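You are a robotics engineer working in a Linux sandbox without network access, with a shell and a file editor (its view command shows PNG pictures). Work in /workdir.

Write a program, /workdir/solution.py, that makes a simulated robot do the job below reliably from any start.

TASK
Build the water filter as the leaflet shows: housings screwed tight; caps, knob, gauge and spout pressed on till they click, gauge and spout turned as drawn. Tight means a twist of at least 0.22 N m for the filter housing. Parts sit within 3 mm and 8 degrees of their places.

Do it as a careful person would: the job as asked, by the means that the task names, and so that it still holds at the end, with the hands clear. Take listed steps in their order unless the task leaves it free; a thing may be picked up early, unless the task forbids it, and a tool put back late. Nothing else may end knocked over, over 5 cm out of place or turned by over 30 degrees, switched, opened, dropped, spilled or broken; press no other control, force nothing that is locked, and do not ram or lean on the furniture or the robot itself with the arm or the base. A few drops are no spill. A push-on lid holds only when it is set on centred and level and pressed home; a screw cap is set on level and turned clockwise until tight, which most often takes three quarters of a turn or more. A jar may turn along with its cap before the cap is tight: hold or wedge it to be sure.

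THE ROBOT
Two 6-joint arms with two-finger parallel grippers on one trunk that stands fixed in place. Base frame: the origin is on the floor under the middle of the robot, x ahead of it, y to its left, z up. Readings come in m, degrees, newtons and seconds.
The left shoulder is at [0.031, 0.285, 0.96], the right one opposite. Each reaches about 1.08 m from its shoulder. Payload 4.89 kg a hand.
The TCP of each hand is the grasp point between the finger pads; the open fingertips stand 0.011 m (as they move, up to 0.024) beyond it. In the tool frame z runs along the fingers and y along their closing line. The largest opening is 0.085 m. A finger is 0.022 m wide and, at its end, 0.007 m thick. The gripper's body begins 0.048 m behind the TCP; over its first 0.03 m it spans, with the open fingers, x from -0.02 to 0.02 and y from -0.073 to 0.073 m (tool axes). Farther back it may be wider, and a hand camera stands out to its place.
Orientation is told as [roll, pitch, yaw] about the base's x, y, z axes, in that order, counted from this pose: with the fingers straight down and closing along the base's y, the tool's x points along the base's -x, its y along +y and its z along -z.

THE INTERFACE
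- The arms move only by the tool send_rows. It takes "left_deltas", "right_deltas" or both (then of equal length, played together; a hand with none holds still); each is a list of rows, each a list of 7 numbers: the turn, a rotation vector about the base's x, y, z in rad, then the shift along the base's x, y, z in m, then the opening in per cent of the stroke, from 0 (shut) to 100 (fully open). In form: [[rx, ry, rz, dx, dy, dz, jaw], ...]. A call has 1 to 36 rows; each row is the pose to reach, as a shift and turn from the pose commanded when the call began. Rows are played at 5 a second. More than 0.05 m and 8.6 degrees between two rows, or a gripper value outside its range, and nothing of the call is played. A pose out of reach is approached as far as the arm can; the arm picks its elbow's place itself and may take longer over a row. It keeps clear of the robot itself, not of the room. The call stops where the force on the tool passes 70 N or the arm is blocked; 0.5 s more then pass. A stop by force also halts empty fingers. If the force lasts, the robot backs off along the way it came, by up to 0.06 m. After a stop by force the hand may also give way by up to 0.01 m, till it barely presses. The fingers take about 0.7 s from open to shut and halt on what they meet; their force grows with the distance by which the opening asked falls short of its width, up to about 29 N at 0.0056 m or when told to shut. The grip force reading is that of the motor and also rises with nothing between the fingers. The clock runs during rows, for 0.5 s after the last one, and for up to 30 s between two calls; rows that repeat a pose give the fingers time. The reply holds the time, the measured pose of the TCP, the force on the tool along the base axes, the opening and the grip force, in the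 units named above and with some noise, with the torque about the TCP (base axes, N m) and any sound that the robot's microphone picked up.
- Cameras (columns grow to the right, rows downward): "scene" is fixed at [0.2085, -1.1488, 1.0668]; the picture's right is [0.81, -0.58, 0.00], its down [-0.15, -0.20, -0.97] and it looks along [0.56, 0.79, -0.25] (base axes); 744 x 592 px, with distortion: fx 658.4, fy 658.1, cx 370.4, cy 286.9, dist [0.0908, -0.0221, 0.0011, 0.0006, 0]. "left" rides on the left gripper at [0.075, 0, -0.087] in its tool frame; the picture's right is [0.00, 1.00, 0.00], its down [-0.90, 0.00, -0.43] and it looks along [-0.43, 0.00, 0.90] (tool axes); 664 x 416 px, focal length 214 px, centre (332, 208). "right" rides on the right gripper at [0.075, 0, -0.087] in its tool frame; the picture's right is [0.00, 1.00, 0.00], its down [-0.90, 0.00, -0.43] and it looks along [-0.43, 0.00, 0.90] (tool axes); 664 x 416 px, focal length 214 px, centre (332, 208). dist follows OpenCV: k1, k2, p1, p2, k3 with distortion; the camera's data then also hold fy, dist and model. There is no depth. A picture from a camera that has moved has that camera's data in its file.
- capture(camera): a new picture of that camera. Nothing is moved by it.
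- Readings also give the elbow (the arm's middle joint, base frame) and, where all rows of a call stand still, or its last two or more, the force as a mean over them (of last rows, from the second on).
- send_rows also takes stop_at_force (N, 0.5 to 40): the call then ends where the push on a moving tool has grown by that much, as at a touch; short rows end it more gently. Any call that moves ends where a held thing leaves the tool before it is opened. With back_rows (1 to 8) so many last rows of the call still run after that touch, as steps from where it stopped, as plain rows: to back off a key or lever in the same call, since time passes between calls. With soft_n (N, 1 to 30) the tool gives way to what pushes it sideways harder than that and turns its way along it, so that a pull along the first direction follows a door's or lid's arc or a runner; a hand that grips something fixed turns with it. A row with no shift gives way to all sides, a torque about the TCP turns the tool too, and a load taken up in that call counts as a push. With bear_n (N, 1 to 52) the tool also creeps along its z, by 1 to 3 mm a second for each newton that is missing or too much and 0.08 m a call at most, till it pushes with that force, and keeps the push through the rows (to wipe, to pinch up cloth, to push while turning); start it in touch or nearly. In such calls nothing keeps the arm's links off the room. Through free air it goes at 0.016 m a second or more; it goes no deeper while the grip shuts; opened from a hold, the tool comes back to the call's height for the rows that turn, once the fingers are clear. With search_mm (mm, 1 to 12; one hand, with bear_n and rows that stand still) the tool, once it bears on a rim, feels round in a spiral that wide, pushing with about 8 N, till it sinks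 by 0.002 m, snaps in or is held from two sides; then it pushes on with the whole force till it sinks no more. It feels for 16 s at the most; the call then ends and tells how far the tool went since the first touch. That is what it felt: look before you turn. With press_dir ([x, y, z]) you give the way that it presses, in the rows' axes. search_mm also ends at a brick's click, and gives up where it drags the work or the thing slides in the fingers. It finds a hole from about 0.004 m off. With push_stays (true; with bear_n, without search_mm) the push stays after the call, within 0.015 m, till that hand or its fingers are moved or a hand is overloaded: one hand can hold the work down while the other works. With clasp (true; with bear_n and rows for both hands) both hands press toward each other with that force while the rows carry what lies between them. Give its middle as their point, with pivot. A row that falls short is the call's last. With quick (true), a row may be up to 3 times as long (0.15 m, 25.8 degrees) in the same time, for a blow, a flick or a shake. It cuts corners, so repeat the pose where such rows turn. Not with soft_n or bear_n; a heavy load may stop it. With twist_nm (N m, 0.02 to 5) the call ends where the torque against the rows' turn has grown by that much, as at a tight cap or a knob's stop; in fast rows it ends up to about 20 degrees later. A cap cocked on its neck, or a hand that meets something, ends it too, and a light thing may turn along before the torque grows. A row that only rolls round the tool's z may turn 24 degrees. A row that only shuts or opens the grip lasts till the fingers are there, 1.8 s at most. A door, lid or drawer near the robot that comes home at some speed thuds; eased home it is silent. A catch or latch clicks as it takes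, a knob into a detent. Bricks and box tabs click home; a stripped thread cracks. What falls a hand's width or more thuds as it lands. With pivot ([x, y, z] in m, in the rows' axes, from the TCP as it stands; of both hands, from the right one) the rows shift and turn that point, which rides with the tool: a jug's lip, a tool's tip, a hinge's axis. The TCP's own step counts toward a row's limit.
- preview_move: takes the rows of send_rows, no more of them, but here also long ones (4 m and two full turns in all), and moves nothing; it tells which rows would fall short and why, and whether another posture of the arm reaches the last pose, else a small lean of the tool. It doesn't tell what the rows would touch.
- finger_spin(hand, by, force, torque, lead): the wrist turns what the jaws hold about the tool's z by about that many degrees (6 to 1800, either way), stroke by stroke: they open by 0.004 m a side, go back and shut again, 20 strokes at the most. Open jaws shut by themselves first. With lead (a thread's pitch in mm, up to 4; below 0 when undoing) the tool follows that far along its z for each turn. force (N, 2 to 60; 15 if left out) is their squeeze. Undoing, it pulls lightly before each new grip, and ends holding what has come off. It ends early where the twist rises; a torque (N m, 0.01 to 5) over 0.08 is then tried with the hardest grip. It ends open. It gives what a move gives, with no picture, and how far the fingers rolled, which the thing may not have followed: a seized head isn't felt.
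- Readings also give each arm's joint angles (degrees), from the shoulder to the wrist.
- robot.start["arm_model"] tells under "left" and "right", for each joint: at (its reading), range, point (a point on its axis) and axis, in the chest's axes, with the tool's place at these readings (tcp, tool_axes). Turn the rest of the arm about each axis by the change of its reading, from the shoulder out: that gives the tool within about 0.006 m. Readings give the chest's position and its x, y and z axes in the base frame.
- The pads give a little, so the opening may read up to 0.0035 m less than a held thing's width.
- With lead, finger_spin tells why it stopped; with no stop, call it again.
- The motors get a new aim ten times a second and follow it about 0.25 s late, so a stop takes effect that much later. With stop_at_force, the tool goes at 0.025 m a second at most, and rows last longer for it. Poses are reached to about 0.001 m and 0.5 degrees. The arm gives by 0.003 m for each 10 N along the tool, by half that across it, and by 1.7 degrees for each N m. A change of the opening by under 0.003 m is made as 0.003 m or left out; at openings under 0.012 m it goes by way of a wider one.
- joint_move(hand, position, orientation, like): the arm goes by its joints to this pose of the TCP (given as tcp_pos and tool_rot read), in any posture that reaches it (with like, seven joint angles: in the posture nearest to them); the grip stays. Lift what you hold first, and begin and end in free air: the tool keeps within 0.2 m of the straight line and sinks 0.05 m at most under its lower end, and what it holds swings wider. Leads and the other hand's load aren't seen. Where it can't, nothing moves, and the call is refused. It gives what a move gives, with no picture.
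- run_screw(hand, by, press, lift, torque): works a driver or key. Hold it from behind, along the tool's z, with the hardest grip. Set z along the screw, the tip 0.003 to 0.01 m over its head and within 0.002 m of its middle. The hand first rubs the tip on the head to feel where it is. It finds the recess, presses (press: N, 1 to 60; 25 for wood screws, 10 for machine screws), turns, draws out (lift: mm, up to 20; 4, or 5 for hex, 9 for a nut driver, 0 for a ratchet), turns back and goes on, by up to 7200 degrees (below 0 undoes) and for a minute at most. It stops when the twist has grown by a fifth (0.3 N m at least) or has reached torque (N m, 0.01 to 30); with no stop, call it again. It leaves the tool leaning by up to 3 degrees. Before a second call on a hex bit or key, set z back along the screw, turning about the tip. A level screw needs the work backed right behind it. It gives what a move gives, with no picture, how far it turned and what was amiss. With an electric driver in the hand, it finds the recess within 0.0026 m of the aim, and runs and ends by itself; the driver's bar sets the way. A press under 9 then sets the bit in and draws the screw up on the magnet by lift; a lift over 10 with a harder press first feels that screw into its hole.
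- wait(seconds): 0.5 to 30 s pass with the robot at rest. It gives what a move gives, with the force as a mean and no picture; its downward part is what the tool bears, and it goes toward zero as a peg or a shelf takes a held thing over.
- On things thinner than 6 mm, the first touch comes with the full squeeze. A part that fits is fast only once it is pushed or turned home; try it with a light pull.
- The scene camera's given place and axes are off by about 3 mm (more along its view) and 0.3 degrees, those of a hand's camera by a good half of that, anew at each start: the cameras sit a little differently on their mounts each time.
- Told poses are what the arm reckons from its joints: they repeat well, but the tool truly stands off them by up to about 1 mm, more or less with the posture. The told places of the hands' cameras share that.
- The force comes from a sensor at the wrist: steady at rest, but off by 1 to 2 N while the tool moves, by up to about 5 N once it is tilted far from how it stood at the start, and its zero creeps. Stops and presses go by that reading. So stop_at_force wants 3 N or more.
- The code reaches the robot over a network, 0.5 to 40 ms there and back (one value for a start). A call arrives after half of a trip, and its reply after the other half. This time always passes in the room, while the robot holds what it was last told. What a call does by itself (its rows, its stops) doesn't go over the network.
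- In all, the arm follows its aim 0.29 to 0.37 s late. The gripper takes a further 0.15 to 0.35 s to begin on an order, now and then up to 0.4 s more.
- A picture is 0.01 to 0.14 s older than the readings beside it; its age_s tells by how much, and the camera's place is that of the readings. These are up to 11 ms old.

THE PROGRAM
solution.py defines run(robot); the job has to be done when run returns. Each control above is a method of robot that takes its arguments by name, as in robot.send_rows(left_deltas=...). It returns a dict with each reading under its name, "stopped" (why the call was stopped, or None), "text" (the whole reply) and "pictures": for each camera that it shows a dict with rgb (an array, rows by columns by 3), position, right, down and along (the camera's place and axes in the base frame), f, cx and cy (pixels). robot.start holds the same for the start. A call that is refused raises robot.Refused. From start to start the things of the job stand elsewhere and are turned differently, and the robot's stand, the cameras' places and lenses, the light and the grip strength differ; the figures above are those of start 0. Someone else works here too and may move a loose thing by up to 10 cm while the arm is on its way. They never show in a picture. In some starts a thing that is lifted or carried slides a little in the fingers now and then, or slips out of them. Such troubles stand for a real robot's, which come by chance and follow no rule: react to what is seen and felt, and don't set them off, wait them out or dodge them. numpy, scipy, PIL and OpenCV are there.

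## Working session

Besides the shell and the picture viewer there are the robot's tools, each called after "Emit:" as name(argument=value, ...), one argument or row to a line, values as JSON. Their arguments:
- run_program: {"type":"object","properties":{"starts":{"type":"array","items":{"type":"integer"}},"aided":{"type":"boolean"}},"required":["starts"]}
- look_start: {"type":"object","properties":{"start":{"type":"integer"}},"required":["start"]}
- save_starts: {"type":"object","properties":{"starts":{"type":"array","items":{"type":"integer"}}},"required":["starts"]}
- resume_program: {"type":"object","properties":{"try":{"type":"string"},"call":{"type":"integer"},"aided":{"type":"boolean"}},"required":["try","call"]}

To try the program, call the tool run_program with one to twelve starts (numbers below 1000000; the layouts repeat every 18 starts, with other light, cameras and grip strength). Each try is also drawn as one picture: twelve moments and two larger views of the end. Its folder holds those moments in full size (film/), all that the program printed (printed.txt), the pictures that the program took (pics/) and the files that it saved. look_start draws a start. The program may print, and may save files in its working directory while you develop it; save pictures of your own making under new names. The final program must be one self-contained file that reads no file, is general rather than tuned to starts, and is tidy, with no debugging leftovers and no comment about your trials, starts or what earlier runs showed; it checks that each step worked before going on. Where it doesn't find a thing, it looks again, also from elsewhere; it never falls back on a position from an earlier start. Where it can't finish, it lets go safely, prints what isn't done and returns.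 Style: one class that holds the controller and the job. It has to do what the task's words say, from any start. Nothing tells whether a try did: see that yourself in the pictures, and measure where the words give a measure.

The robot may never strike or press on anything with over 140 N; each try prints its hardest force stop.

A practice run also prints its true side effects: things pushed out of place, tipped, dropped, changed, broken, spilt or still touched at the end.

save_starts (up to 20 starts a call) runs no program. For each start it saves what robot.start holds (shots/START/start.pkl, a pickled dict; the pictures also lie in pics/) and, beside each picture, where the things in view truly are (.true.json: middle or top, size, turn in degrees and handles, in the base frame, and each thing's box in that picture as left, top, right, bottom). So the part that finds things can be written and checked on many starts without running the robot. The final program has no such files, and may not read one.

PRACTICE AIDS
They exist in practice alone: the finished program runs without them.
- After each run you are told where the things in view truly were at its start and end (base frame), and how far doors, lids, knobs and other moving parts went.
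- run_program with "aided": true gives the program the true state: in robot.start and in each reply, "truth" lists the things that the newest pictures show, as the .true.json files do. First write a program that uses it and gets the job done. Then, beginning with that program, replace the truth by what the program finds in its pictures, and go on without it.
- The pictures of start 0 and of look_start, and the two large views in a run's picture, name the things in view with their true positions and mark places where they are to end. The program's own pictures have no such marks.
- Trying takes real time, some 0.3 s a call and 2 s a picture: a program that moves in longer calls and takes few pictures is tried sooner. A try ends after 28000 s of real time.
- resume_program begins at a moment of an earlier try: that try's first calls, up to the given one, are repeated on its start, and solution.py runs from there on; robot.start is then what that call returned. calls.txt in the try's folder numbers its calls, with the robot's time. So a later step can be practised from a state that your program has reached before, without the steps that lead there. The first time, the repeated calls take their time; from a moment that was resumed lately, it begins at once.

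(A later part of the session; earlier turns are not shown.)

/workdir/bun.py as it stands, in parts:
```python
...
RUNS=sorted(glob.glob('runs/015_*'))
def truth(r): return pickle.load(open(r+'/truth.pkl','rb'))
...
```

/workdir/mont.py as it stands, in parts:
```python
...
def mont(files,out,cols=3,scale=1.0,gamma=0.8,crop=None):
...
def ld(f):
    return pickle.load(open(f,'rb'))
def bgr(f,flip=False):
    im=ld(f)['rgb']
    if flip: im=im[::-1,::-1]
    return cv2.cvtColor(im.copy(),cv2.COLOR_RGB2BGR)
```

```bash
cd /workdir && cat t5.py && cat bun.py && cat mont.py
```

```text
from bun import *
import time
exec(open('t3.py').read().split("def tube")[0].split("import sys")[1])
import lib0
A={};exec(open('src/a_head.py').read(),A)
for k in 'circle square tube flanks cylinder bend'.split(): globals()[k]=A[k]
def spots(r,z): a=np.arange(8)*np.pi/4;return np.c_[r*np.cos(a),r*np.sin(a),a*0+z]/1000
ARCH=np.vstack([np.linspace(37,98,12)[:,None]*UP,bend(32.6,101.4,32.6,180,8),np.linspace([36,0,134],[51,0,134],3),bend(54.6,118.2,15.8,90,5),np.linspace([70.4,0,114],[70.4,0,101],3)])
cap=np.vstack([cylinder(11,.5,14.4),circle(9.4,17.1),circle(5.2,0,-1)])
cart=np.vstack([cylinder(16.5,.5,77.2),circle(5,88.5)])
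neck=np.vstack([cylinder(22.1,28,42.6),circle(18.5,42.6),circle(5,51)])
K=dict(
seal=('r',np.vstack([circle(27.6,3.8,1,True),circle(27.6,1,-1,True),circle(22.4,3.8)]),spots(25,4),'red',[.726],0),
wcap=('r',cap,spots(7.5,17),'white',[.71,.719],0),kcap=('r',cap,spots(7.5,17),'black',[.71,.719],0),bcap=('r',cap,spots(7.5,17),'blue',[.71,.719],0),
knob=('r',np.vstack([cylinder(15,13.1,21.1),circle(12.4,25.6)]),spots(8,25),'teal',[.71,.719],0),
gauge=('r',np.vstack([cylinder(17,11.4,22.3),circle(15.3,24)]),spots(6,24),'white',[.71,.719],0),
tray=('r',np.vstack([square(27.3,21,1,True),square(24,21),square(26.8,.5,-1,True)]),spots(15,15),'grey',[.71,.719],90),
grid=('r',np.vstack([square(23.2,15.6,1,True),square(23,0,-1,True),circle(5.6,34.7)]),spots(15,16),'grey',[.71,.719],90),
spout=('r',np.vstack([cylinder(12,0,29),tube(ARCH[:12],5)]),np.linspace(40,100,8)[:,None]*UP/1000,'any',[.719],0),
wcart=('l',cart,spots(12,77),'white',[.71,.719],0),kcart=('l',cart,spots(12,77),'black',[.71,.719],0),bcart=('l',cart,spots(12,77),'blue',[.71,.719],0),
ring=('l',np.vstack([cylinder(18,1.5,9.2),circle(5.2,9.2)]),spots(12,9),'yellow',[.71,.719],0),
hous=('l',np.vstack([cylinder(27.1,1.2,15.3),circle(22.5,15.3),flanks(26.5,15,99),circle(26.5,99,1,True)]),spots(24.7,15),'grey',[.71,.719],0),
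neck=('r',neck,spots(20.3,42),'grey',[.71],0))
def cmask(v,c):
    if not hasattr(v,'cm'):
        v.cm={};L=np.log(v.colour+.004);v.rg,v.bg,v.L=L[...,0]-L[...,1],L[...,2]-L[...,1],np.log(v.colour.mean(2)+.004)
        v.busy=cv2.blur(np.hypot(v.grain[...,0],v.grain[...,1]),(15,15))>.16
    if c not in v.cm:
        r,b,L=v.rg,v.bg,v.L;plain=(abs(r)<.17)&(abs(b)<.3)
        v.cm[c]=({'red':lambda:(r>.5)&(b>-.7),'yellow':lambda:(b+2*r<-.15)&(r>0),'teal':lambda:(r<-.3)&(b<.22),'blue':lambda:(r<-.3)&(b>.25),'white':lambda:plain&(L-2*b>-.8),'black':lambda:plain&(L-2*b<-.65),'grey':lambda:plain,'any':lambda:L<9}[c]()&v.busy&(v.free>0)).astype(np.float32)
    return v.cm[c]
def hue(views,c,D,R,p):
    a=n=0
    for v in views:
        q=project(v,D@R.T+p[...,None,:]);a=a+sample(cmask(v,c),q).sum(-1);n=n+sample(v.grain,q)[...,2].sum(-1)
    return a/(n+2)
def search(k,views,box):
    h,S,D,c,levels,per=K[k]
    P=np.stack(np.meshgrid(np.arange(box[0],box[1],.003),np.arange(box[2],box[3],.003),levels),-1).reshape(-1,3)
    P=P[hue(views,c,D,np.eye(3),P)>.5];C=[]
    if not len(P): return [],0
    for yaw in np.arange(0,per or 1,10):
        R=turn([0,0,yaw]);s=match(views,S[::2],R,P);C.append(np.c_[s,P,np.full(len(P),yaw)])
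    C=np.vstack(C);C=C[np.argsort(-C[:,0])];out=[]
    while len(C) and len(out)<5:
        b=C[0];C=C[np.linalg.norm(C[:,1:3]-b[1:3],axis=1)>.02]
        f=lambda x,v:(v,S,turn([0,0,b[4]+x[2]]),b[1:4]+np.r_[x[:2],0]/1000)
        x,e=fit(f,views,[3,3,5 if per else .001],(2.5,1.5));m=f(x,0)
        out.append((float(match(views,*m[1:])),m[3],float(hue(views,c,D,m[2],m[3]))))
    return sorted(out,key=lambda o:-o[0]),len(P)
if __name__=='__main__':
  for r in RUNS:
    vs=[V(r,'sr%d'%k,M[r]['r']) for k in range(5)]+[V(r,'sl%d'%k,M[r]['l']) for k in range(4)]
    by=tr(r,'water filter base')[0][1];s=r[9:]+': ';t0=time.time()
    for k in K:
        box=(.5,.97,-.8,by) if K[k][0]=='r' else (.5,.97,by,.62)
        if k=='neck': box=(.55,1,-.35,.3)
        o,n=search(k,vs[:5] if K[k][0]=='r' else vs[5:],box);cnt=3 if k in('seal','ring','hous','neck') else 1
        s+=f"{k} {' '.join('%.2f'%a[0] for a in o[cnt-1:cnt+1])} ({o[cnt-1][2] if len(o)>=cnt else 0:.1f}) | "
    print(s,round(time.time()-t0,1))
from lib0 import *
np.set_printoptions(precision=2,suppress=True,linewidth=170)
def bundle(groups,g0,gsig,reaches=(3,2,1.5,1.5,1.5)):
    """groups: list of dict(model(g,x,v),views,spread,x)"""
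    g=np.array(g0,float);gsig=np.array(gsig,float)
    for reach in reaches:
        H=np.diag(gsig**-2);b=(g-g0)/gsig**2;med=[]
        for G in groups:
            m=G['model'];V=G['views'];sp=np.array(G['spread'],float)
            G['x'],e=fit(lambda x,v:m(g,x,v),V,sp,(reach,reach),G['x']);x=G['x'];med.append(e)
            E=[edges(m(g,x,v)[0],*outline(*m(g,x,v)),reach) for v in V]
            res=lambda g,x:np.concatenate([((outline(*m(g,x,v))[0]-e)*n).sum(1) for v,(e,n,_) in zip(V,E)])
            r=res(g,x);w=np.concatenate([e[2] for e in E])/(1+(r/(reach/4))**2)
            Jx=np.array([(res(g,x+.01*d)-r)/.01 for d in np.eye(len(x))]).T
            Jg=np.array([(res(g+.01*d,x)-r)/.01 for d in np.eye(len(g))]).T
            A=Jx.T@(w[:,None]*Jx)+np.diag(sp**-2);C=Jx.T@(w[:,None]*Jg)
            H=H+Jg.T@(w[:,None]*Jg)-C.T@np.linalg.solve(A,C);b=b+Jg.T@(w*r)-C.T@np.linalg.solve(A,Jx.T@(w*r)+x/sp**2)
        g=g-1.4*np.linalg.solve(H,b)
    return g,np.mean(med)
RUNS=sorted(glob.glob('runs/015_*'))
def truth(r): return pickle.load(open(r+'/truth.pkl','rb'))
def V(r,n,m=None): return mkview(pickle.load(open(f'{r}/{n}.pkl','rb')),mount=m)
import sys,cv2,numpy as np
def mont(files,out,cols=3,scale=1.0,gamma=0.8,crop=None):
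    ims=[]
    for f in files:
        im=cv2.imread(f) if isinstance(f,str) else f
        if crop: im=im[crop[1]:crop[3],crop[0]:crop[2]]
        im=cv2.resize(im,None,fx=scale,fy=scale,interpolation=cv2.INTER_CUBIC if scale>1 else cv2.INTER_AREA)
        im=(255*(im/255.)**gamma).astype(np.uint8)
        ims.append(im)
    h=max(i.shape[0] for i in ims);w=max(i.shape[1] for i in ims)
    rows=(len(ims)+cols-1)//cols
    M=np.zeros((rows*h,cols*w,3),np.uint8)
    for k,i in enumerate(ims):
        M[k//cols*h:k//cols*h+i.shape[0],k%cols*w:k%cols*w+i.shape[1]]=i
    cv2.imwrite(out,M)
import pickle
def ld(f):
    return pickle.load(open(f,'rb'))
def bgr(f,flip=False):
    im=ld(f)['rgb']
    if flip: im=im[::-1,::-1]
    return cv2.cvtColor(im.copy(),cv2.COLOR_RGB2BGR)
```

```bash
cd /workdir && cat devbase.py && cat solution.py | head -300
```

```text
import numpy as np, pickle, time
from scipy.spatial.transform import Rotation as Rot
R0=np.diag([-1.,1,-1])
def RPY(r=0,p=0,y=0): return Rot.from_euler('xyz',[r,p,y],degrees=True).as_matrix()@R0
class Dev:
    def __init__(s,robot):
        s.r=robot; s.last=robot.start; s.n=0
        s.p={};s.R={};s.jaw={}
        for h in('left','right'):
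            s.sync(h); s.jaw[h]=min(100,s.last[h+'_gripper_width']/.085*100)
    def sync(s,h):
        s.p[h]=np.array(s.last[h+'_tcp_pos']); s.R[h]=RPY(*s.last[h+'_tool_rot'])
    def rows(s,h,p,R,jaw,step=.04,astep=8,hold=0):
        d=p-s.p[h]; rv=Rot.from_matrix(R@s.R[h].T).as_rotvec()
        n=max(1,int(np.ceil(max(np.linalg.norm(d)/step,np.degrees(np.linalg.norm(rv))/astep))))
        return [[*(rv*k/n),*(d*k/n),jaw] for k in list(range(1,n+1))+[n]*hold]
    def go(s,h,p=None,R=None,jaw=None,step=.04,astep=8,hold=0,quiet=True,**kw):
        p=s.p[h] if p is None else np.array(p,float); R=s.R[h] if R is None else R
        jaw=s.jaw[h] if jaw is None else jaw
        rows=s.rows(h,p,R,jaw,step,astep,hold)
        if len(rows)>36:
            rv=Rot.from_matrix(R@s.R[h].T).as_rotvec()
            s.go(h,(p+s.p[h])/2,Rot.from_rotvec(rv/2).as_matrix()@s.R[h],jaw,step,astep,**kw)
            return s.go(h,p,R,jaw,step,astep,hold,quiet,**kw)
        s.last=s.r.send_rows(**{h+'_deltas':[[float(x) for x in r] for r in rows]},**kw)
        s.p[h]=p;s.R[h]=R;s.jaw[h]=jaw
        if s.last['stopped'] or kw: s.sync(h)
        if not quiet or s.last['stopped']: s.show(h,'go %s %s'%(np.round(p,4),kw))
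        return s.last
    def show(s,h,tag=''):
        L=s.last
        extra=[l for l in L['text'].split('\n') if not l.startswith(('left_','right_','chest','time','pictures'))]
        extra=[e for e in extra if 'joints allow' not in e]
        s.log(tag,'| t',L.get('time'),'p',L[h+'_tcp_pos'],'r',L[h+'_tool_rot'],'F',L[h+'_force'],'T',L[h+'_wrist_torque'],'w',L[h+'_gripper_width'],L[h+'_grip_force'],'|',(L['stopped'] or '')[:60],[e[-200:] for e in extra if not e.startswith('stopped in row')])
    def log(s,*a):
        with open('log.txt','a') as f: print(*a,file=f)
    def tr(s,name,near=None):
        T=[t for t in s.last.get('truth',[]) if name in t['name']]
        if near is not None: T=sorted(T,key=lambda t:np.linalg.norm(np.array(t['centre'][:2])-near[:2]))[:1]
        s.log('   truth',[(t['name'],t['centre'],t['size'],t['yaw'],t['tilt']) for t in T])
    def pic(s,c,name=None):
        r=s.r.capture(camera=c); p=r['pictures'][c]
        p['truth']=r.get('truth')
        if name: pickle.dump(p,open(name+'.pkl','wb'))
        return p

def tipd(w): return .0113+.0572*(np.sqrt(1-(-.103+w/.1144)**2)-.767)
def J(w): return w/.085*100
def BASE(u,v,z,pose=(.7675,-.0910,-92.67)):
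    a=np.radians(pose[2]);return np.array([pose[0]+u*np.cos(a)-v*np.sin(a),pose[1]+u*np.sin(a)+v*np.cos(a),z])
import numpy as np, pickle, time
from scipy.spatial.transform import Rotation as Rot
R0=np.diag([-1.,1,-1])
def RPY(r=0,p=0,y=0): return Rot.from_euler('xyz',[r,p,y],degrees=True).as_matrix()@R0
class Dev:
    def __init__(s,robot):
        s.r=robot; s.last=robot.start; s.n=0
        s.p={};s.R={};s.jaw={}
        for h in('left','right'):
            s.sync(h); s.jaw[h]=min(100,s.last[h+'_gripper_width']/.085*100)
    def sync(s,h):
        s.p[h]=np.array(s.last[h+'_tcp_pos']); s.R[h]=RPY(*s.last[h+'_tool_rot'])
    def rows(s,h,p,R,jaw,step=.04,astep=8,hold=0):
        d=p-s.p[h]; rv=Rot.from_matrix(R@s.R[h].T).as_rotvec()
        n=max(1,int(np.ceil(max(np.linalg.norm(d)/step,np.degrees(np.linalg.norm(rv))/astep))))
        return [[*(rv*k/n),*(d*k/n),jaw] for k in list(range(1,n+1))+[n]*hold]
    def go(s,h,p=None,R=None,jaw=None,step=.04,astep=8,hold=0,quiet=True,**kw):
        p=s.p[h] if p is None else np.array(p,float); R=s.R[h] if R is None else R
        jaw=s.jaw[h] if jaw is None else jaw
        rows=s.rows(h,p,R,jaw,step,astep,hold)
        if len(rows)>36:
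            rv=Rot.from_matrix(R@s.R[h].T).as_rotvec()
            s.go(h,(p+s.p[h])/2,Rot.from_rotvec(rv/2).as_matrix()@s.R[h],jaw,step,astep,**kw)
            return s.go(h,p,R,jaw,step,astep,hold,quiet,**kw)
        s.last=s.r.send_rows(**{h+'_deltas':[[float(x) for x in r] for r in rows]},**kw)
        s.p[h]=p;s.R[h]=R;s.jaw[h]=jaw
        if s.last['stopped'] or kw: s.sync(h)
        if not quiet or s.last['stopped']: s.show(h,'go %s %s'%(np.round(p,4),kw))
        return s.last
    def show(s,h,tag=''):
        L=s.last
        extra=[l for l in L['text'].split('\n') if not l.startswith(('left_','right_','chest','time','pictures'))]
        extra=[e for e in extra if 'joints allow' not in e]
        s.log(tag,'| t',L.get('time'),'p',L[h+'_tcp_pos'],'r',L[h+'_tool_rot'],'F',L[h+'_force'],'T',L[h+'_wrist_torque'],'w',L[h+'_gripper_width'],L[h+'_grip_force'],'|',(L['stopped'] or '')[:60],[e[-200:] for e in extra if not e.startswith('stopped in row')])
    def log(s,*a):
        with open('log.txt','a') as f: print(*a,file=f)
    def tr(s,name,near=None):
        T=[t for t in s.last.get('truth',[]) if name in t['name']]
        if near is not None: T=sorted(T,key=lambda t:np.linalg.norm(np.array(t['centre'][:2])-near[:2]))[:1]
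        s.log('   truth',[(t['name'],t['centre'],t['size'],t['yaw'],t['tilt']) for t in T])
    def pic(s,c,name=None):
        r=s.r.capture(camera=c); p=r['pictures'][c]
        p['truth']=r.get('truth')
        if name: pickle.dump(p,open(name+'.pkl','wb'))
        return p

def tipd(w): return .0113+.0572*(np.sqrt(1-(-.103+w/.1144)**2)-.767)
def J(w): return w/.085*100
def BASE(u,v,z,pose=(.7675,-.0910,-92.67)):
    a=np.radians(pose[2]);return np.array([pose[0]+u*np.cos(a)-v*np.sin(a),pose[1]+u*np.sin(a)+v*np.cos(a),z])
def run(robot):
    d=Dev(robot)
    T={}
    for t in robot.start['truth']: T.setdefault(t['name'],[]).append(t)
    pickle.dump(robot.start['truth'],open('truth.pkl','wb'))
    d.log('wall',time.strftime('%H:%M:%S'))
    def both(pl,Rl,pr_,Rr):
        a=d.rows('left',pl,Rl,100);b=d.rows('right',pr_,Rr,100);n=max(len(a),len(b));a+=[a[-1]]*(n-len(a));b+=[b[-1]]*(n-len(b))
        d.last=robot.send_rows(left_deltas=[[float(x) for x in r] for r in a],right_deltas=[[float(x) for x in r] for r in b])
        d.p['left'],d.R['left'],d.p['right'],d.R['right']=pl,Rl,pr_,Rr
    R=RPY(0,-10,0)
    def tcp(x,y): return np.array([x,y,.985])-R@np.array([.075,0,-.087])
    L=[(.56,.42),(.69,.36),(.69,.20),(.56,.17),(.56,.3)];Rr=[(.56,-.66),(.69,-.58),(.56,-.42),(.69,-.32),(.62,-.12)]
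    for k,(a,b) in enumerate(zip(L,Rr)):
        both(tcp(*a),R,tcp(*b),R)
        if k<4: d.pic('left','sl%d'%k)
        d.pic('right','sr%d'%k)
    B=T['water filter base'][0];pose=(*B['centre'][:2],B['yaw'])
    h='right';d.go('left',[.5,.42,1.0],RPY())
    for k,y in enumerate((-60,20,100)):
        d.go(h,BASE(.03,-.03,.84,pose),RPY(0,0,y),hold=1);d.pic(h,'cr%d'%k)
    S=sorted(T['seal ring'],key=lambda t:-t['centre'][1]);a=np.radians(S[0]['yaw']);o=np.array(S[1]['centre'][:2])
    def brd(x,y,z): return np.array([o[0]+x*np.cos(a)-y*np.sin(a),o[1]+x*np.sin(a)+y*np.cos(a),z])
    yw=S[0]['yaw']
    d.go(h,brd(0,.1,.88),RPY(0,0,yw))
    d.go(h,brd(.072,.106,.795),hold=1);d.pic(h,'gauge')
    d.go(h,brd(.072,.047,.795),hold=1);d.pic(h,'knob')
    d.go(h,brd(.072,-.005,.79),hold=1);d.pic(h,'wcap')
    d.go(h,brd(-.025,0,.795),RPY(0,0,yw+90),hold=1);d.pic(h,'seal')
    d.go(h,brd(.144,-.045,.80),RPY(0,-22,yw+90),hold=1);d.pic(h,'tray')
    d.go(h,brd(.07,0,.89),RPY(0,-10,yw+45),hold=1);d.pic(h,'spout0')
    d.go(h,brd(.09,.1,.89),RPY(0,-25,yw),hold=1);d.pic(h,'spout1')
    d.go(h,brd(.144,.1,.89),RPY(0,0,yw+90),hold=1);d.pic(h,'spout2')
    c=T['drip grid'][0]['centre'];d.go(h,[c[0],c[1],.89],RPY(0,0,0),hold=1);d.pic(h,'grid0');d.go(h,[c[0],c[1],.80],hold=1);d.pic(h,'grid1')
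    c=[t for t in T['drain cap'] if np.linalg.norm(np.array(t['centre'][:2])-brd(.072,-.005,0)[:2])>.02][0]['centre']
    d.go(h,[c[0],c[1],.80],hold=1);d.pic(h,'kcap')
    d.go(h,[.6,-.5,.95]);h='left'
    for k,y in enumerate((-110,-30,50)):
        d.go(h,BASE(-.13,-.04,.84,pose),RPY(0,0,y),hold=1);d.pic(h,'cl%d'%k)
    d.go(h,d.p[h]+[-.05,0,.06],RPY(0,-10,-10))
    c=T['filter housing'][1]['centre'];d.go(h,[c[0],c[1],.90],hold=1);d.pic(h,'hous0');d.go(h,[c[0]-.005,c[1],.855],hold=1);d.pic(h,'hous1')
    c=T['sediment cartridge'][0]['centre'];d.go(h,[c[0]-.005,c[1],.85],hold=1);d.pic(h,'cart')
    c=T['centring ring'][1]['centre'];d.go(h,[c[0]-.02,c[1],.85]);d.go(h,[c[0]-.012,c[1],.80],RPY(0,-15,0),hold=1);d.pic(h,'ring')
    d.log('wall',time.strftime('%H:%M:%S'))
```

View /workdir/start0/pics/000_scene.png

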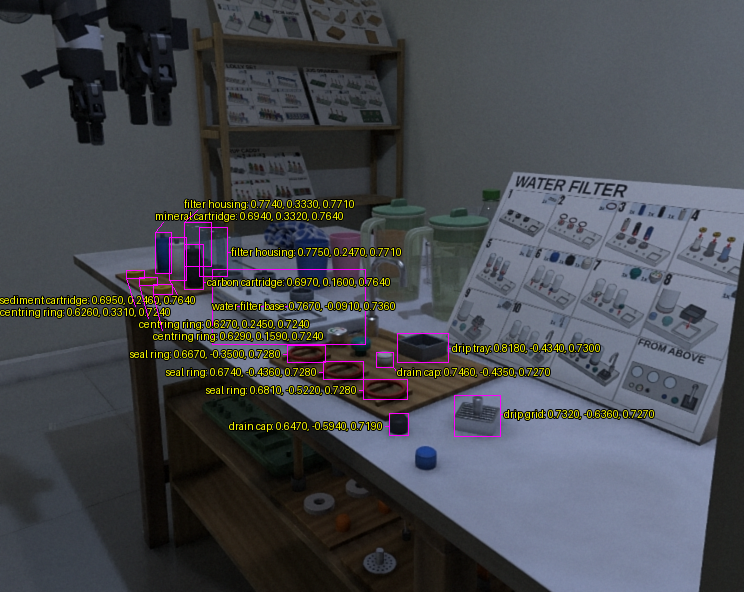

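```bash
cd /workdir && python3 -c "
from bun import *
for t in truth(RUNS[0]): print({k:v for k,v in t.items() if k!='box'})
"; cat t1.py t2.py; ls runs runs/015_start1 v | head -150
```

```text
{'name': 'water filter base', 'centre': [0.689, -0.156, 0.736], 'size': [0.36, 0.14, 0.052], 'yaw': -92.0, 'tilt': 0, 'foot_top_z': [0.71, 0.762]}
{'name': 'seal ring', 'centre': [0.608, -0.576, 0.728], 'size': [0.055, 0.055, 0.005], 'yaw': 0.0, 'tilt': 0, 'foot_top_z': [0.726, 0.731]}
{'name': 'sediment cartridge', 'centre': [0.653, 0.18, 0.764], 'size': [0.033, 0.033, 0.09], 'yaw': -177.0, 'tilt': 0, 'foot_top_z': [0.719, 0.809]}
{'name': 'centring ring', 'centre': [0.58, 0.262, 0.724], 'size': [0.036, 0.036, 0.01], 'yaw': -177.0, 'tilt': 0, 'foot_top_z': [0.719, 0.729]}
{'name': 'seal ring', 'centre': [0.608, -0.49, 0.728], 'size': [0.055, 0.055, 0.005], 'yaw': 0.0, 'tilt': 0, 'foot_top_z': [0.726, 0.731]}
{'name': 'carbon cartridge', 'centre': [0.657, 0.094, 0.764], 'size': [0.033, 0.033, 0.09], 'yaw': -177.0, 'tilt': 0, 'foot_top_z': [0.719, 0.809]}
{'name': 'centring ring', 'centre': [0.585, 0.177, 0.724], 'size': [0.036, 0.036, 0.01], 'yaw': -177.0, 'tilt': 0, 'foot_top_z': [0.719, 0.729]}
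{'name': 'seal ring', 'centre': [0.608, -0.404, 0.728], 'size': [0.055, 0.055, 0.005], 'yaw': 0.0, 'tilt': 0, 'foot_top_z': [0.726, 0.731]}
{'name': 'mineral cartridge', 'centre': [0.648, 0.266, 0.764], 'size': [0.033, 0.033, 0.09], 'yaw': -177.0, 'tilt': 0, 'foot_top_z': [0.719, 0.809]}
{'name': 'centring ring', 'centre': [0.589, 0.091, 0.724], 'size': [0.036, 0.036, 0.01], 'yaw': -177.0, 'tilt': 0, 'foot_top_z': [0.719, 0.729]}
{'name': 'drip tray', 'centre': [0.752, -0.5, 0.73], 'size': [0.054, 0.054, 0.022], 'yaw': 0.0, 'tilt': 0, 'foot_top_z': [0.719, 0.741]}
{'name': 'drip grid', 'centre': [0.77, -0.663, 0.727], 'size': [0.046, 0.046, 0.035], 'yaw': -108.0, 'tilt': 0, 'foot_top_z': [0.71, 0.745]}
{'name': 'filter housing', 'centre': [0.728, 0.27, 0.771], 'size': [0.054, 0.054, 0.104], 'yaw': -177.0, 'tilt': 0, 'foot_top_z': [0.719, 0.823]}
{'name': 'drain cap', 'centre': [0.68, -0.495, 0.727], 'size': [0.022, 0.022, 0.017], 'yaw': 0.0, 'tilt': 0, 'foot_top_z': [0.719, 0.736]}
{'name': 'filter housing', 'centre': [0.732, 0.184, 0.771], 'size': [0.054, 0.054, 0.104], 'yaw': -177.0, 'tilt': 0, 'foot_top_z': [0.719, 0.823]}
{'name': 'drain cap', 'centre': [0.688, -0.656, 0.719], 'size': [0.022, 0.022, 0.017], 'yaw': 21.0, 'tilt': 0, 'foot_top_z': [0.71, 0.727]}
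from lib0 import *
import time
np.set_printoptions(precision=2,suppress=True,linewidth=160)
B=base_shape();out={}
for r in sorted(glob.glob('runs/015_*')):
    T=pickle.load(open(r+'/truth.pkl','rb'));b=[t for t in T if 'base' in t['name']][0]
    out[r]={}
    for h in 'rl':
        V=[mkview(pickle.load(open(f'{r}/c{h}{k}.pkl','rb'))) for k in range(3)]
        t0=time.time()
        f=lambda x,v:(mounted(v,x[3:]),B,turn([0,0,b['yaw']+x[2]]),np.array([b['centre'][0]+x[0]/1000,b['centre'][1]+x[1]/1000,.71]))
        x,e=fit(f,V,[3,3,3,3,3,4,.3,.3,.3],(8,6,5,4,3,2,1.5,1.5))
        print(r[9:],h,x,round(e,2),[round(float(match([f(x,v)[0]],*f(x,v)[1:])),2) for v in V],round(time.time()-t0,2))
        out[r][h]=x[3:]
pickle.dump(out,open('mounts.pkl','wb'))
from bun import *
from functools import lru_cache
@lru_cache(64)
def bs(g):
    nr,ni,nz,sr,sz,pr_,pz,qz,fi,fo,fz,zt,nv,pv,fu,fv,qu,qv,hu,hv,ez=g
    L=[]
    for u in(-140,-58,24): L.append(shifted(np.vstack([cylinder(nr,zt,nz,36,3),circle(ni,nz,n=32),circle(sr,sz,n=12)]),u,nv))
    for u in(-140,-99,-58,24,74): L.append(shifted(cylinder(pr_,zt,pz,12,2),u,pv))
    L.append(shifted(cylinder(pr_,zt,qz,12,4),qu,qv));L.append(shifted(np.vstack([square(fi,fz),square(fo,fz)]),fu,fv))
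    return np.vstack(L)
G=[]
for r in RUNS:
    b=[t for t in truth(r) if 'base' in t['name']][0]
    for h in 'rl':
        f=lambda g,x,v,b=b:(mounted(v,x[3:]),bs(tuple(g)),turn([0,0,b['yaw']+x[2]]),np.array([b['centre'][0]+x[0]/1000,b['centre'][1]+x[1]/1000,.71]))
        vs=[V(r,f'c{h}{k}') for k in range(3)];sp=[3,3,3,3,3,4,.3,.3,.3]
        g0=[22.15,18.4,43.2,5,52,4.9,38.4,45.2,27.6,31.7,34,28,28,-42,135,-29,135,46,180,70,27]
        x,e=fit(lambda x,v:f(g0,x,v),vs,sp,(8,6,5,4,3,2))
        G.append(dict(model=f,views=vs,spread=sp,x=x,r=r,h=h))
sg=[1]*21;sg[11]=.001;sg[12]=.001
g,e=bundle(G,g0,sg,(2,1.5,1.5,1.5,1.5,1.5));print(dict(zip('nr,ni,nz,sr,sz,pr,pz,qz,fi,fo,fz,zt,nv,pv,fu,fv,qu,qv'.split(','),g.round(2))),e)
X=np.array([a['x'] for a in G]);print(X.mean(0),X.std(0))
out={}
for a in G: out.setdefault(a['r'],{})[a['h']]=a['x'][3:]
pickle.dump(out,open('mounts.pkl','wb'))
from mont import mont
a=G[10];mont([draw(m[0],[m[1:]],3) for m in [a['model'](g,a['x'],a['views'][1])]],'v/a.png',1,1,1)
runs:
002_start15
003_start0
004_start0
005_start12
005_start9
006_start0
007_start0
008_start0
009_start0
010_start0
011_start0
012_start0
014_start0
014_start18
014_start36
015_start1
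015_start15
015_start16
015_start17
015_start18
015_start2
015_start3
015_start4
015_start5
015_start6
015_start7
015_start8

runs/015_start1:
calls.txt
cart.pkl
cl0.pkl
cl1.pkl
cl2.pkl
cr0.pkl
cr1.pkl
cr2.pkl
film
film.png
gauge.pkl
grid0.pkl
grid1.pkl
hous0.pkl
hous1.pkl
kcap.pkl
knob.pkl
log.txt
pics
printed.txt
ring.pkl
seal.pkl
sl0.pkl
sl1.pkl
sl2.pkl
sl3.pkl
solution.py
spout0.pkl
spout1.pkl
spout2.pkl
sr0.pkl
sr1.pkl
sr2.pkl
sr3.pkl
sr4.pkl
tray.pkl
truth.pkl
wcap.pkl

v:
a.png
b.png
c.png
```

```bash
cd /workdir && python3 -c "
from mont import *
r='runs/015_start16/'
mont([bgr(r+n+'.pkl') for n in ['sr0','sr3','sr4','sl1','cr0','cr1']],'v/a.png',2,1.3,.7)
"; cat runs/015_start16/calls.txt | head -30; python3 -c "
import pickle
s=pickle.load(open('/workdir/shots/0/start.pkl','rb'))
print({k:(v if k not in ('pictures','text','arm_model') else '...') for k,v in s.items()})
print(s['arm_model'])
print({k:{a:(b if a!='rgb' else b.shape) for a,b in v.items()} for k,v in s['pictures'].items()})
"
```

```text
1 2.3 s send_rows
2 2.4 s capture
3 2.4 s capture
4 3.9 s send_rows
5 4.0 s capture
6 4.0 s capture
7 5.9 s send_rows
8 6.0 s capture
9 6.0 s capture
10 7.9 s send_rows
11 7.9 s capture
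12 8.0 s capture
13 9.9 s send_rows
14 9.9 s capture
15 11.8 s send_rows
16 14.3 s send_rows
17 14.4 s capture
18 17.3 s send_rows
19 17.3 s capture
20 20.4 s send_rows
21 20.5 s capture
22 23.8 s send_rows
23 25.3 s send_rows
24 25.3 s capture
25 26.7 s send_rows
26 26.7 s capture
27 28.0 s send_rows
28 28.1 s capture
29 31.4 s send_rows
30 31.4 s capture
{'stopped': None, 'text': '...', 'time': 0.0, 'left_tcp_pos': [0.5305, 0.183, 1.0225], 'left_tool_rot': [0.1, 0.1, -0.1], 'left_force': [0.0, 0.0, 0.0], 'left_wrist_torque': [0.0, 0.0, 0.0], 'left_gripper_width': 0.0851, 'left_grip_force': 0.1, 'left_joint angles': [12.0, 4.9, 0.0, 102.7, 107.5, 90.1, 11.9], 'left_elbow': [0.0941, 0.4061, 1.3832], 'right_tcp_pos': [0.4996, -0.2545, 1.0633], 'right_tool_rot': [0.0, -0.1, 0.0], 'right_force': [0.0, 0.0, 0.0], 'right_wrist_torque': [0.0, 0.0, 0.0], 'right_gripper_width': 0.0851, 'right_grip_force': 0.0, 'right_joint angles': [4.1, -4.6, 0.0, 106.2, 101.7, 90.0, 4.1], 'right_elbow': [0.0251, -0.415, 1.384], 'chest position': [-0.0001, -0.0002, 0.9601], 'chest axes': [[1.0, -0.0004, 0.0], [0.0004, 1.0, 0.0], [0.0, 0.0, 1.0]], 'pictures': '...', 'arm_model': '...'}
{'left': {'at': [12.0, 4.91, 0.0, 102.74, 107.52, 90.06, 11.88], 'range': [[-170.0, 170.0], [-95.0, 112.0], [0.0, 0.0], [2.0, 164.0], [-66.0, 273.0], [-170.0, 170.0], [-175.0, 175.0]], 'point': [[0.06, 0.42, 0.0], [0.0313, 0.285, 0.0], [0.0313, 0.285, 0.0], [0.0942, 0.4056, 0.4234], [0.4595, 0.3279, 0.3046], [0.4331, 0.2037, 0.3046], [0.5307, 0.183, 0.2043]], 'axis': [[0.0, 0.0, -1.0], [0.208, 0.9781, 0.0], [0.0, 0.0, 0.0], [0.208, 0.9781, 0.0], [-0.208, -0.9781, 0.0], [0.9781, -0.208, -0.0023], [0.002, -0.0015, 1.0]], 'slides': [False, False, False, False, False, False, False], 'tcp': [0.5304, 0.1832, 0.0623], 'tool_axes':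 [[-1.0, 0.0021, 0.002], [0.0021, 1.0, 0.0015], [-0.002, 0.0015, -1.0]]}, 'right': {'at': [4.09, -4.61, 0.0, 106.18, 101.7, 90.0, 4.1], 'range': [[-170.0, 170.0], [-95.0, 112.0], [0.0, 0.0], [2.0, 164.0], [-66.0, 273.0], [-170.0, 170.0], [-175.0, 175.0]], 'point': [[0.06, -0.42, 0.0], [0.0502, -0.2824, 0.0], [0.0502, -0.2824, 0.0], [0.0254, -0.4155, 0.4236], [0.4085, -0.3881, 0.345], [0.3994, -0.2614, 0.345], [0.4994, -0.2542, 0.2452]], 'axis': [[0.0, 0.0, 1.0], [-0.0713, 0.9975, 0.0], [0.0, 0.0, 0.0], [-0.0713, 0.9975, 0.0], [0.0713, -0.9975, 0.0], [-0.9974, -0.0713, -0.0023], [0.0023, 0.0001, -1.0]], 'slides': [False, False, False, False, False, False, False], 'tcp': [0.4997, -0.2542, 0.1032], 'tool_axes': [[-1.0, 0.0001, -0.0023], [0.0001, 1.0, 0.0001], [0.0023, 0.0001, -1.0]]}}
{'scene': {'position': array([ 0.2085, -1.1488,  1.0668]), 'right': array([ 0.814 , -0.5809,  0.    ]), 'down': array([-0.1452, -0.2034, -0.9683]), 'along': array([ 0.5624,  0.7882, -0.2499]), 'f': 658.4, 'cx': 370.4, 'cy': 286.9, 'fy': 658.1, 'dist': array([ 0.0908, -0.0221,  0.0011,  0.0006,  0.    ]), 'model': 'radial', 'age_s': 0.034, 'rgb': (592, 744, 3)}, 'right': {'position': array([ 0.4246, -0.255 ,  1.1501]), 'right': array([ 1.2e-03,  1.0e+00, -7.0e-04]), 'down': array([ 9.010e-01, -8.000e-04,  4.339e-01]), 'along': array([ 0.4339, -0.0011, -0.901 ]), 'f': 213.8, 'cx': 332.0, 'cy': 208.0, 'age_s': 0.018, 'rgb': (416, 664, 3)}, 'left': {'position': array([0.4558, 0.1832, 1.11  ]), 'right': array([3.2e-03, 1.0e+00, 6.0e-04]), 'down': array([ 0.9031, -0.0031,  0.4295]), 'along': array([ 4.295e-01, -9.000e-04, -9.031e-01]), 'f': 213.8, 'cx': 332.0, 'cy': 208.0, 'age_s': 0.026, 'rgb': (416, 664, 3)}}
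```

View /workdir/v/a.png

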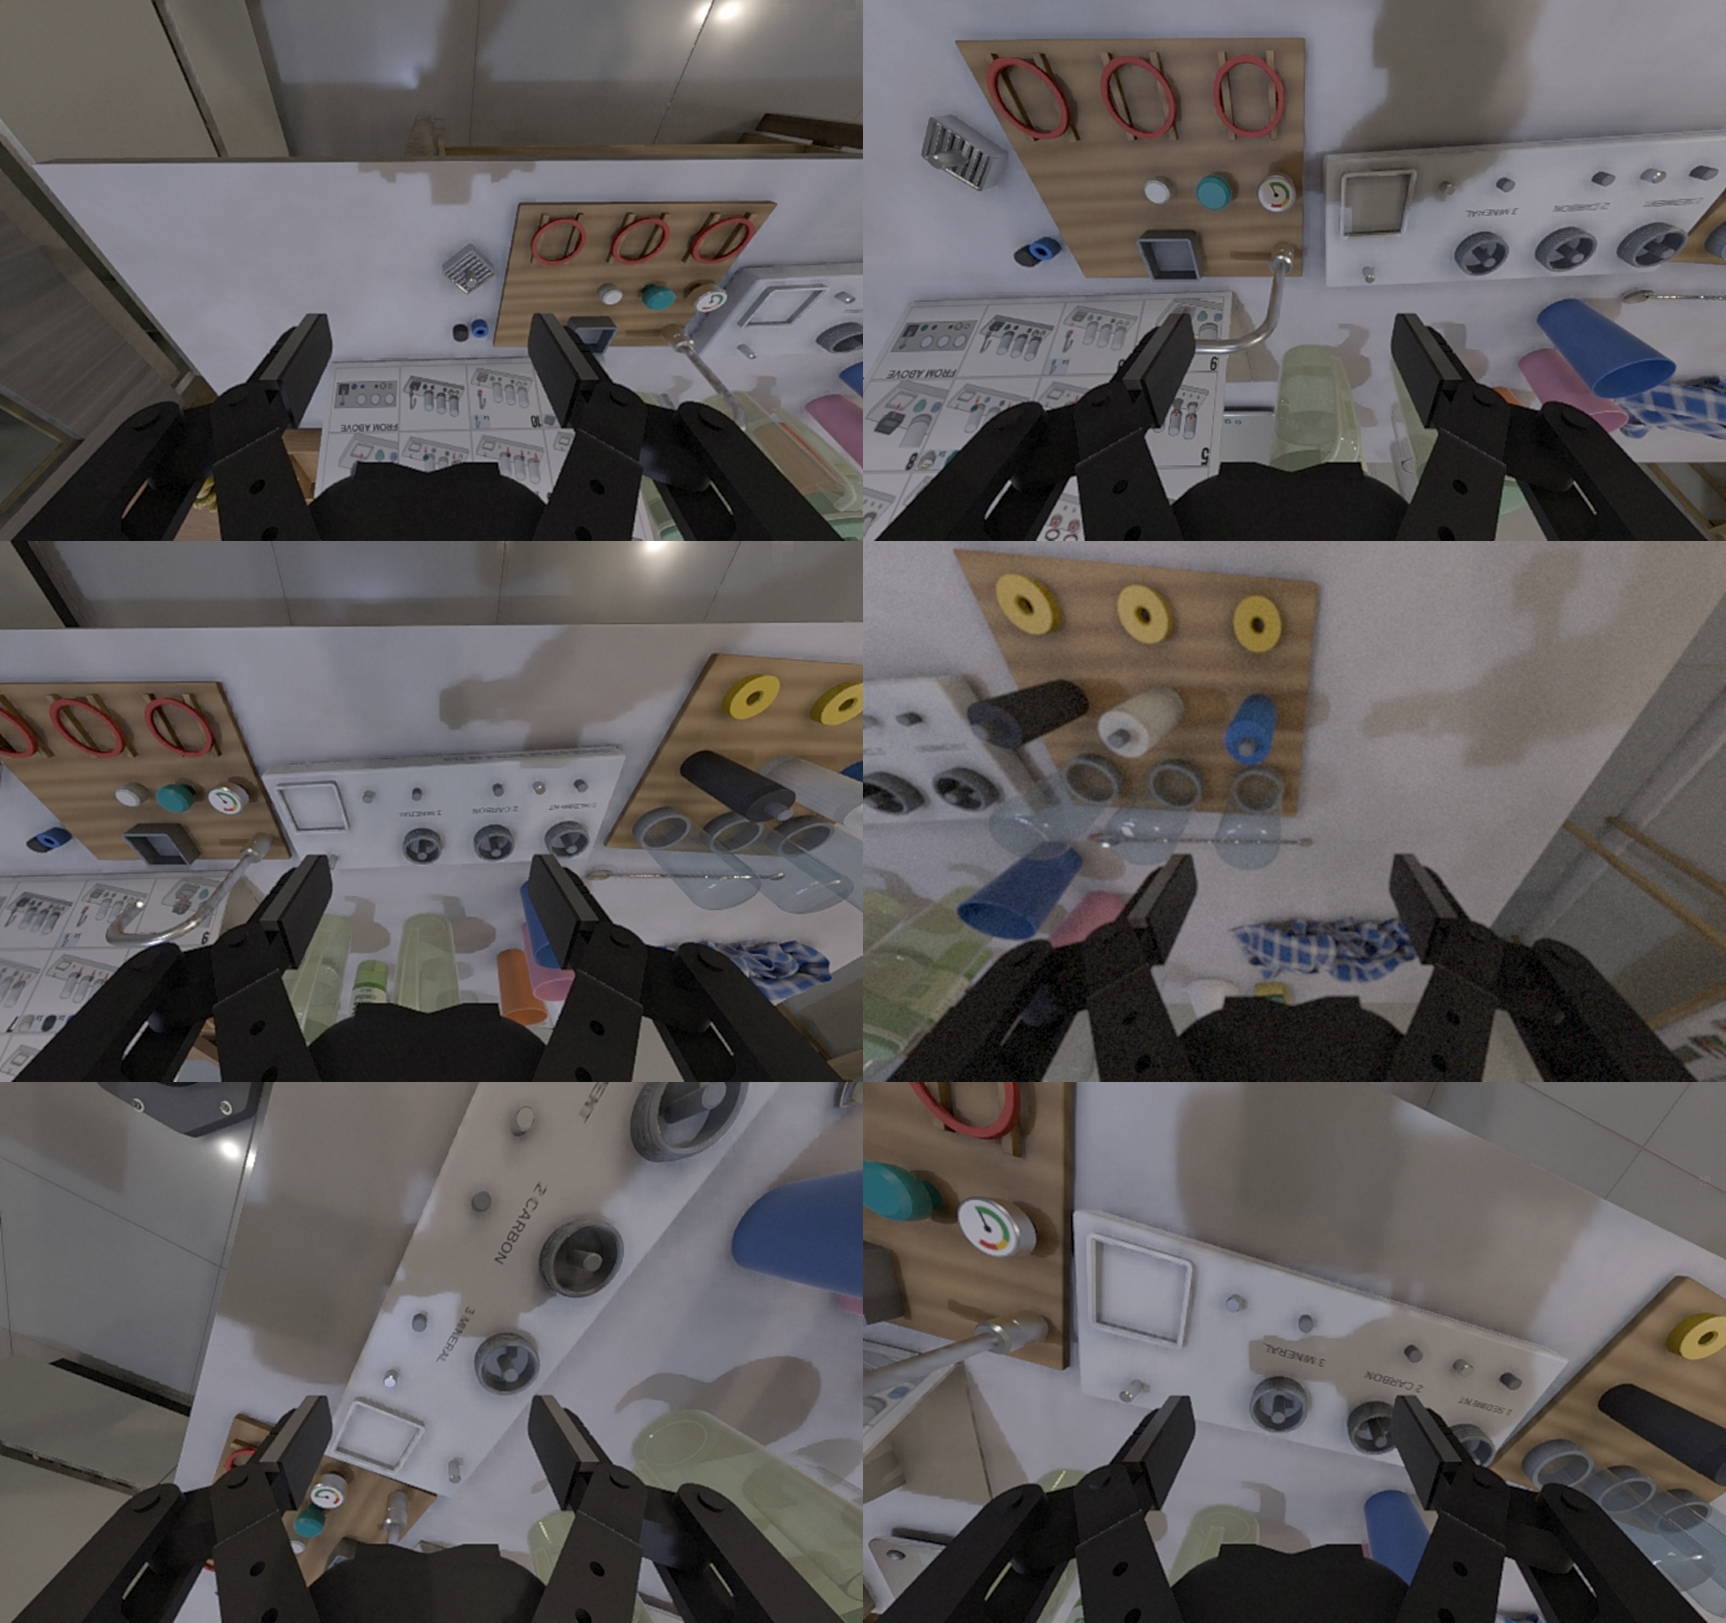

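```bash
cd /workdir && grep -rh "snap" runs/*/log.txt runs/*/printed.txt 2>/dev/null | cut -c1-420 | head -4; cat > t6.py <<'E'
import pickle,cv2,numpy as np,itertools
from mont import *
A={};exec(open('src/a_head.py').read(),A)
def boxes(w):
    half,tip=w/2,A['fingertip'](w)
    f=np.array([[[-.011,half,tip-.038],[.011,half+.0075,tip]],[[-.011,half,tip-.05],[.011,half+.013,tip-.022]],[[-.02,half*.5,-.065],[.02,half+.031,tip-.043]]])
    body=[[[-.02,-.068,-.105],[.02,.068,-.055]],[[-.04,-.04,-.145],[.04,.04,-.085]],[[.055,-.018,-.115],[.1,.018,-.075]],[[-.085,-.015,-.14],[-.04,.015,-.10]],[[-.05,-.05,-.29],[.05,.05,-.145]]]
    return np.vstack([f,f*[1,-1,1],body])
def corners(b): return np.array([[b[i,0],b[j,1],b[k,2]] for i,j,k in itertools.product((0,1),repeat=3)])
ims=[]
for n in (0,5):
  s=pickle.load(open(f'shots/{n}/start.pkl','rb'));p=s['pictures']['scene']
  R=np.array([p['right'],p['down'],p['along']]);K=np.array([[p['f'],0,p['cx']],[0,p['fy'],p['cy']],[0,0,1]])
  im=cv2.resize(cv2.cvtColor((255*(p['rgb']/255.)**.5).astype(np.uint8),cv2.COLOR_RGB2BGR)[:200,:300],None,fx=3,fy=3,interpolation=cv2.INTER_CUBIC)
  for h in('left','right'):
    r=s[h+'_tool_rot'];T=A['tool_axes'](r[2],r[1],r[0])
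    for b in boxes(.085):
        P=(corners(b)@T.T+s[h+'_tcp_pos']-p['position'])@R.T
        q=cv2.projectPoints(P,np.zeros(3),np.zeros(3),K,p['dist'])[0][:,0]*3
        cv2.polylines(im,[cv2.convexHull(q.astype(np.int32))],True,(0,255,0),1)
  ims.append(im)
import glob,json
p=ld('runs/015_start16/cr1.pkl');im=cv2.cvtColor((255*(p['rgb']/255.)**.4).astype(np.uint8),cv2.COLOR_RGB2BGR)
C=np.array([[0,1,0],[-.901,0,-.434],[-.434,0,.901]])
def ov(im,w):
  im=cv2.resize(im,None,fx=1.35,fy=1.35)
  for b in boxes(w)[:7]:
    P=(corners(b)-[.075,0,-.087])@C.T;q=(P[:,:2]/np.maximum(P[:,2:],.005)*213.8+[332,208])*1.35
    cv2.polylines(im,[cv2.convexHull(q.astype(np.int32))],True,(0,255,0),1)
  return im
ims.append(ov(im,.085))
print(glob.glob('runs/01[0-4]*/pics/*right.png')[:20])
mont(ims,'v/a.png',2,1,1)
E
python3 t6.py
```

```text
step | t 32.2 p [0.7323, 0.0507, 0.7661] r [-0.1, -0.2, -2.5] F [-5.1, 0.7, 10.6] T [-0.15, 0.09, -0.01] w 0.0215 28.3 |  ['heard: snap']
      keys {'stopped': None, 'heard': 'snap'}
bear | t 56.2 p [0.7226, -0.1633, 0.7623] r [0.1, 0.0, -2.9] F [-10.2, -0.3, 28.1] T [-0.17, 0.14, -0.02] w 0.0296 28.9 |  ['heard: snap']
      keys {'stopped': None, 'heard': 'snap'}
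['runs/014_start36/pics/012_right.png', 'runs/014_start36/pics/003_right.png', 'runs/014_start36/pics/018_right.png', 'runs/014_start36/pics/000_right.png', 'runs/014_start36/pics/033_right.png', 'runs/014_start36/pics/027_right.png', 'runs/014_start18/pics/032_right.png', 'runs/014_start18/pics/003_right.png', 'runs/014_start18/pics/015_right.png', 'runs/014_start18/pics/047_right.png', 'runs/014_start18/pics/035_right.png', 'runs/014_start18/pics/011_right.png', 'runs/014_start18/pics/037_right.png', 'runs/014_start18/pics/000_right.png', 'runs/014_start18/pics/043_right.png', 'runs/014_start18/pics/055_right.png', 'runs/014_start18/pics/030_right.png', 'runs/014_start18/pics/057_right.png', 'runs/014_start18/pics/006_right.png', 'runs/014_start18/pics/025_right.png']
```

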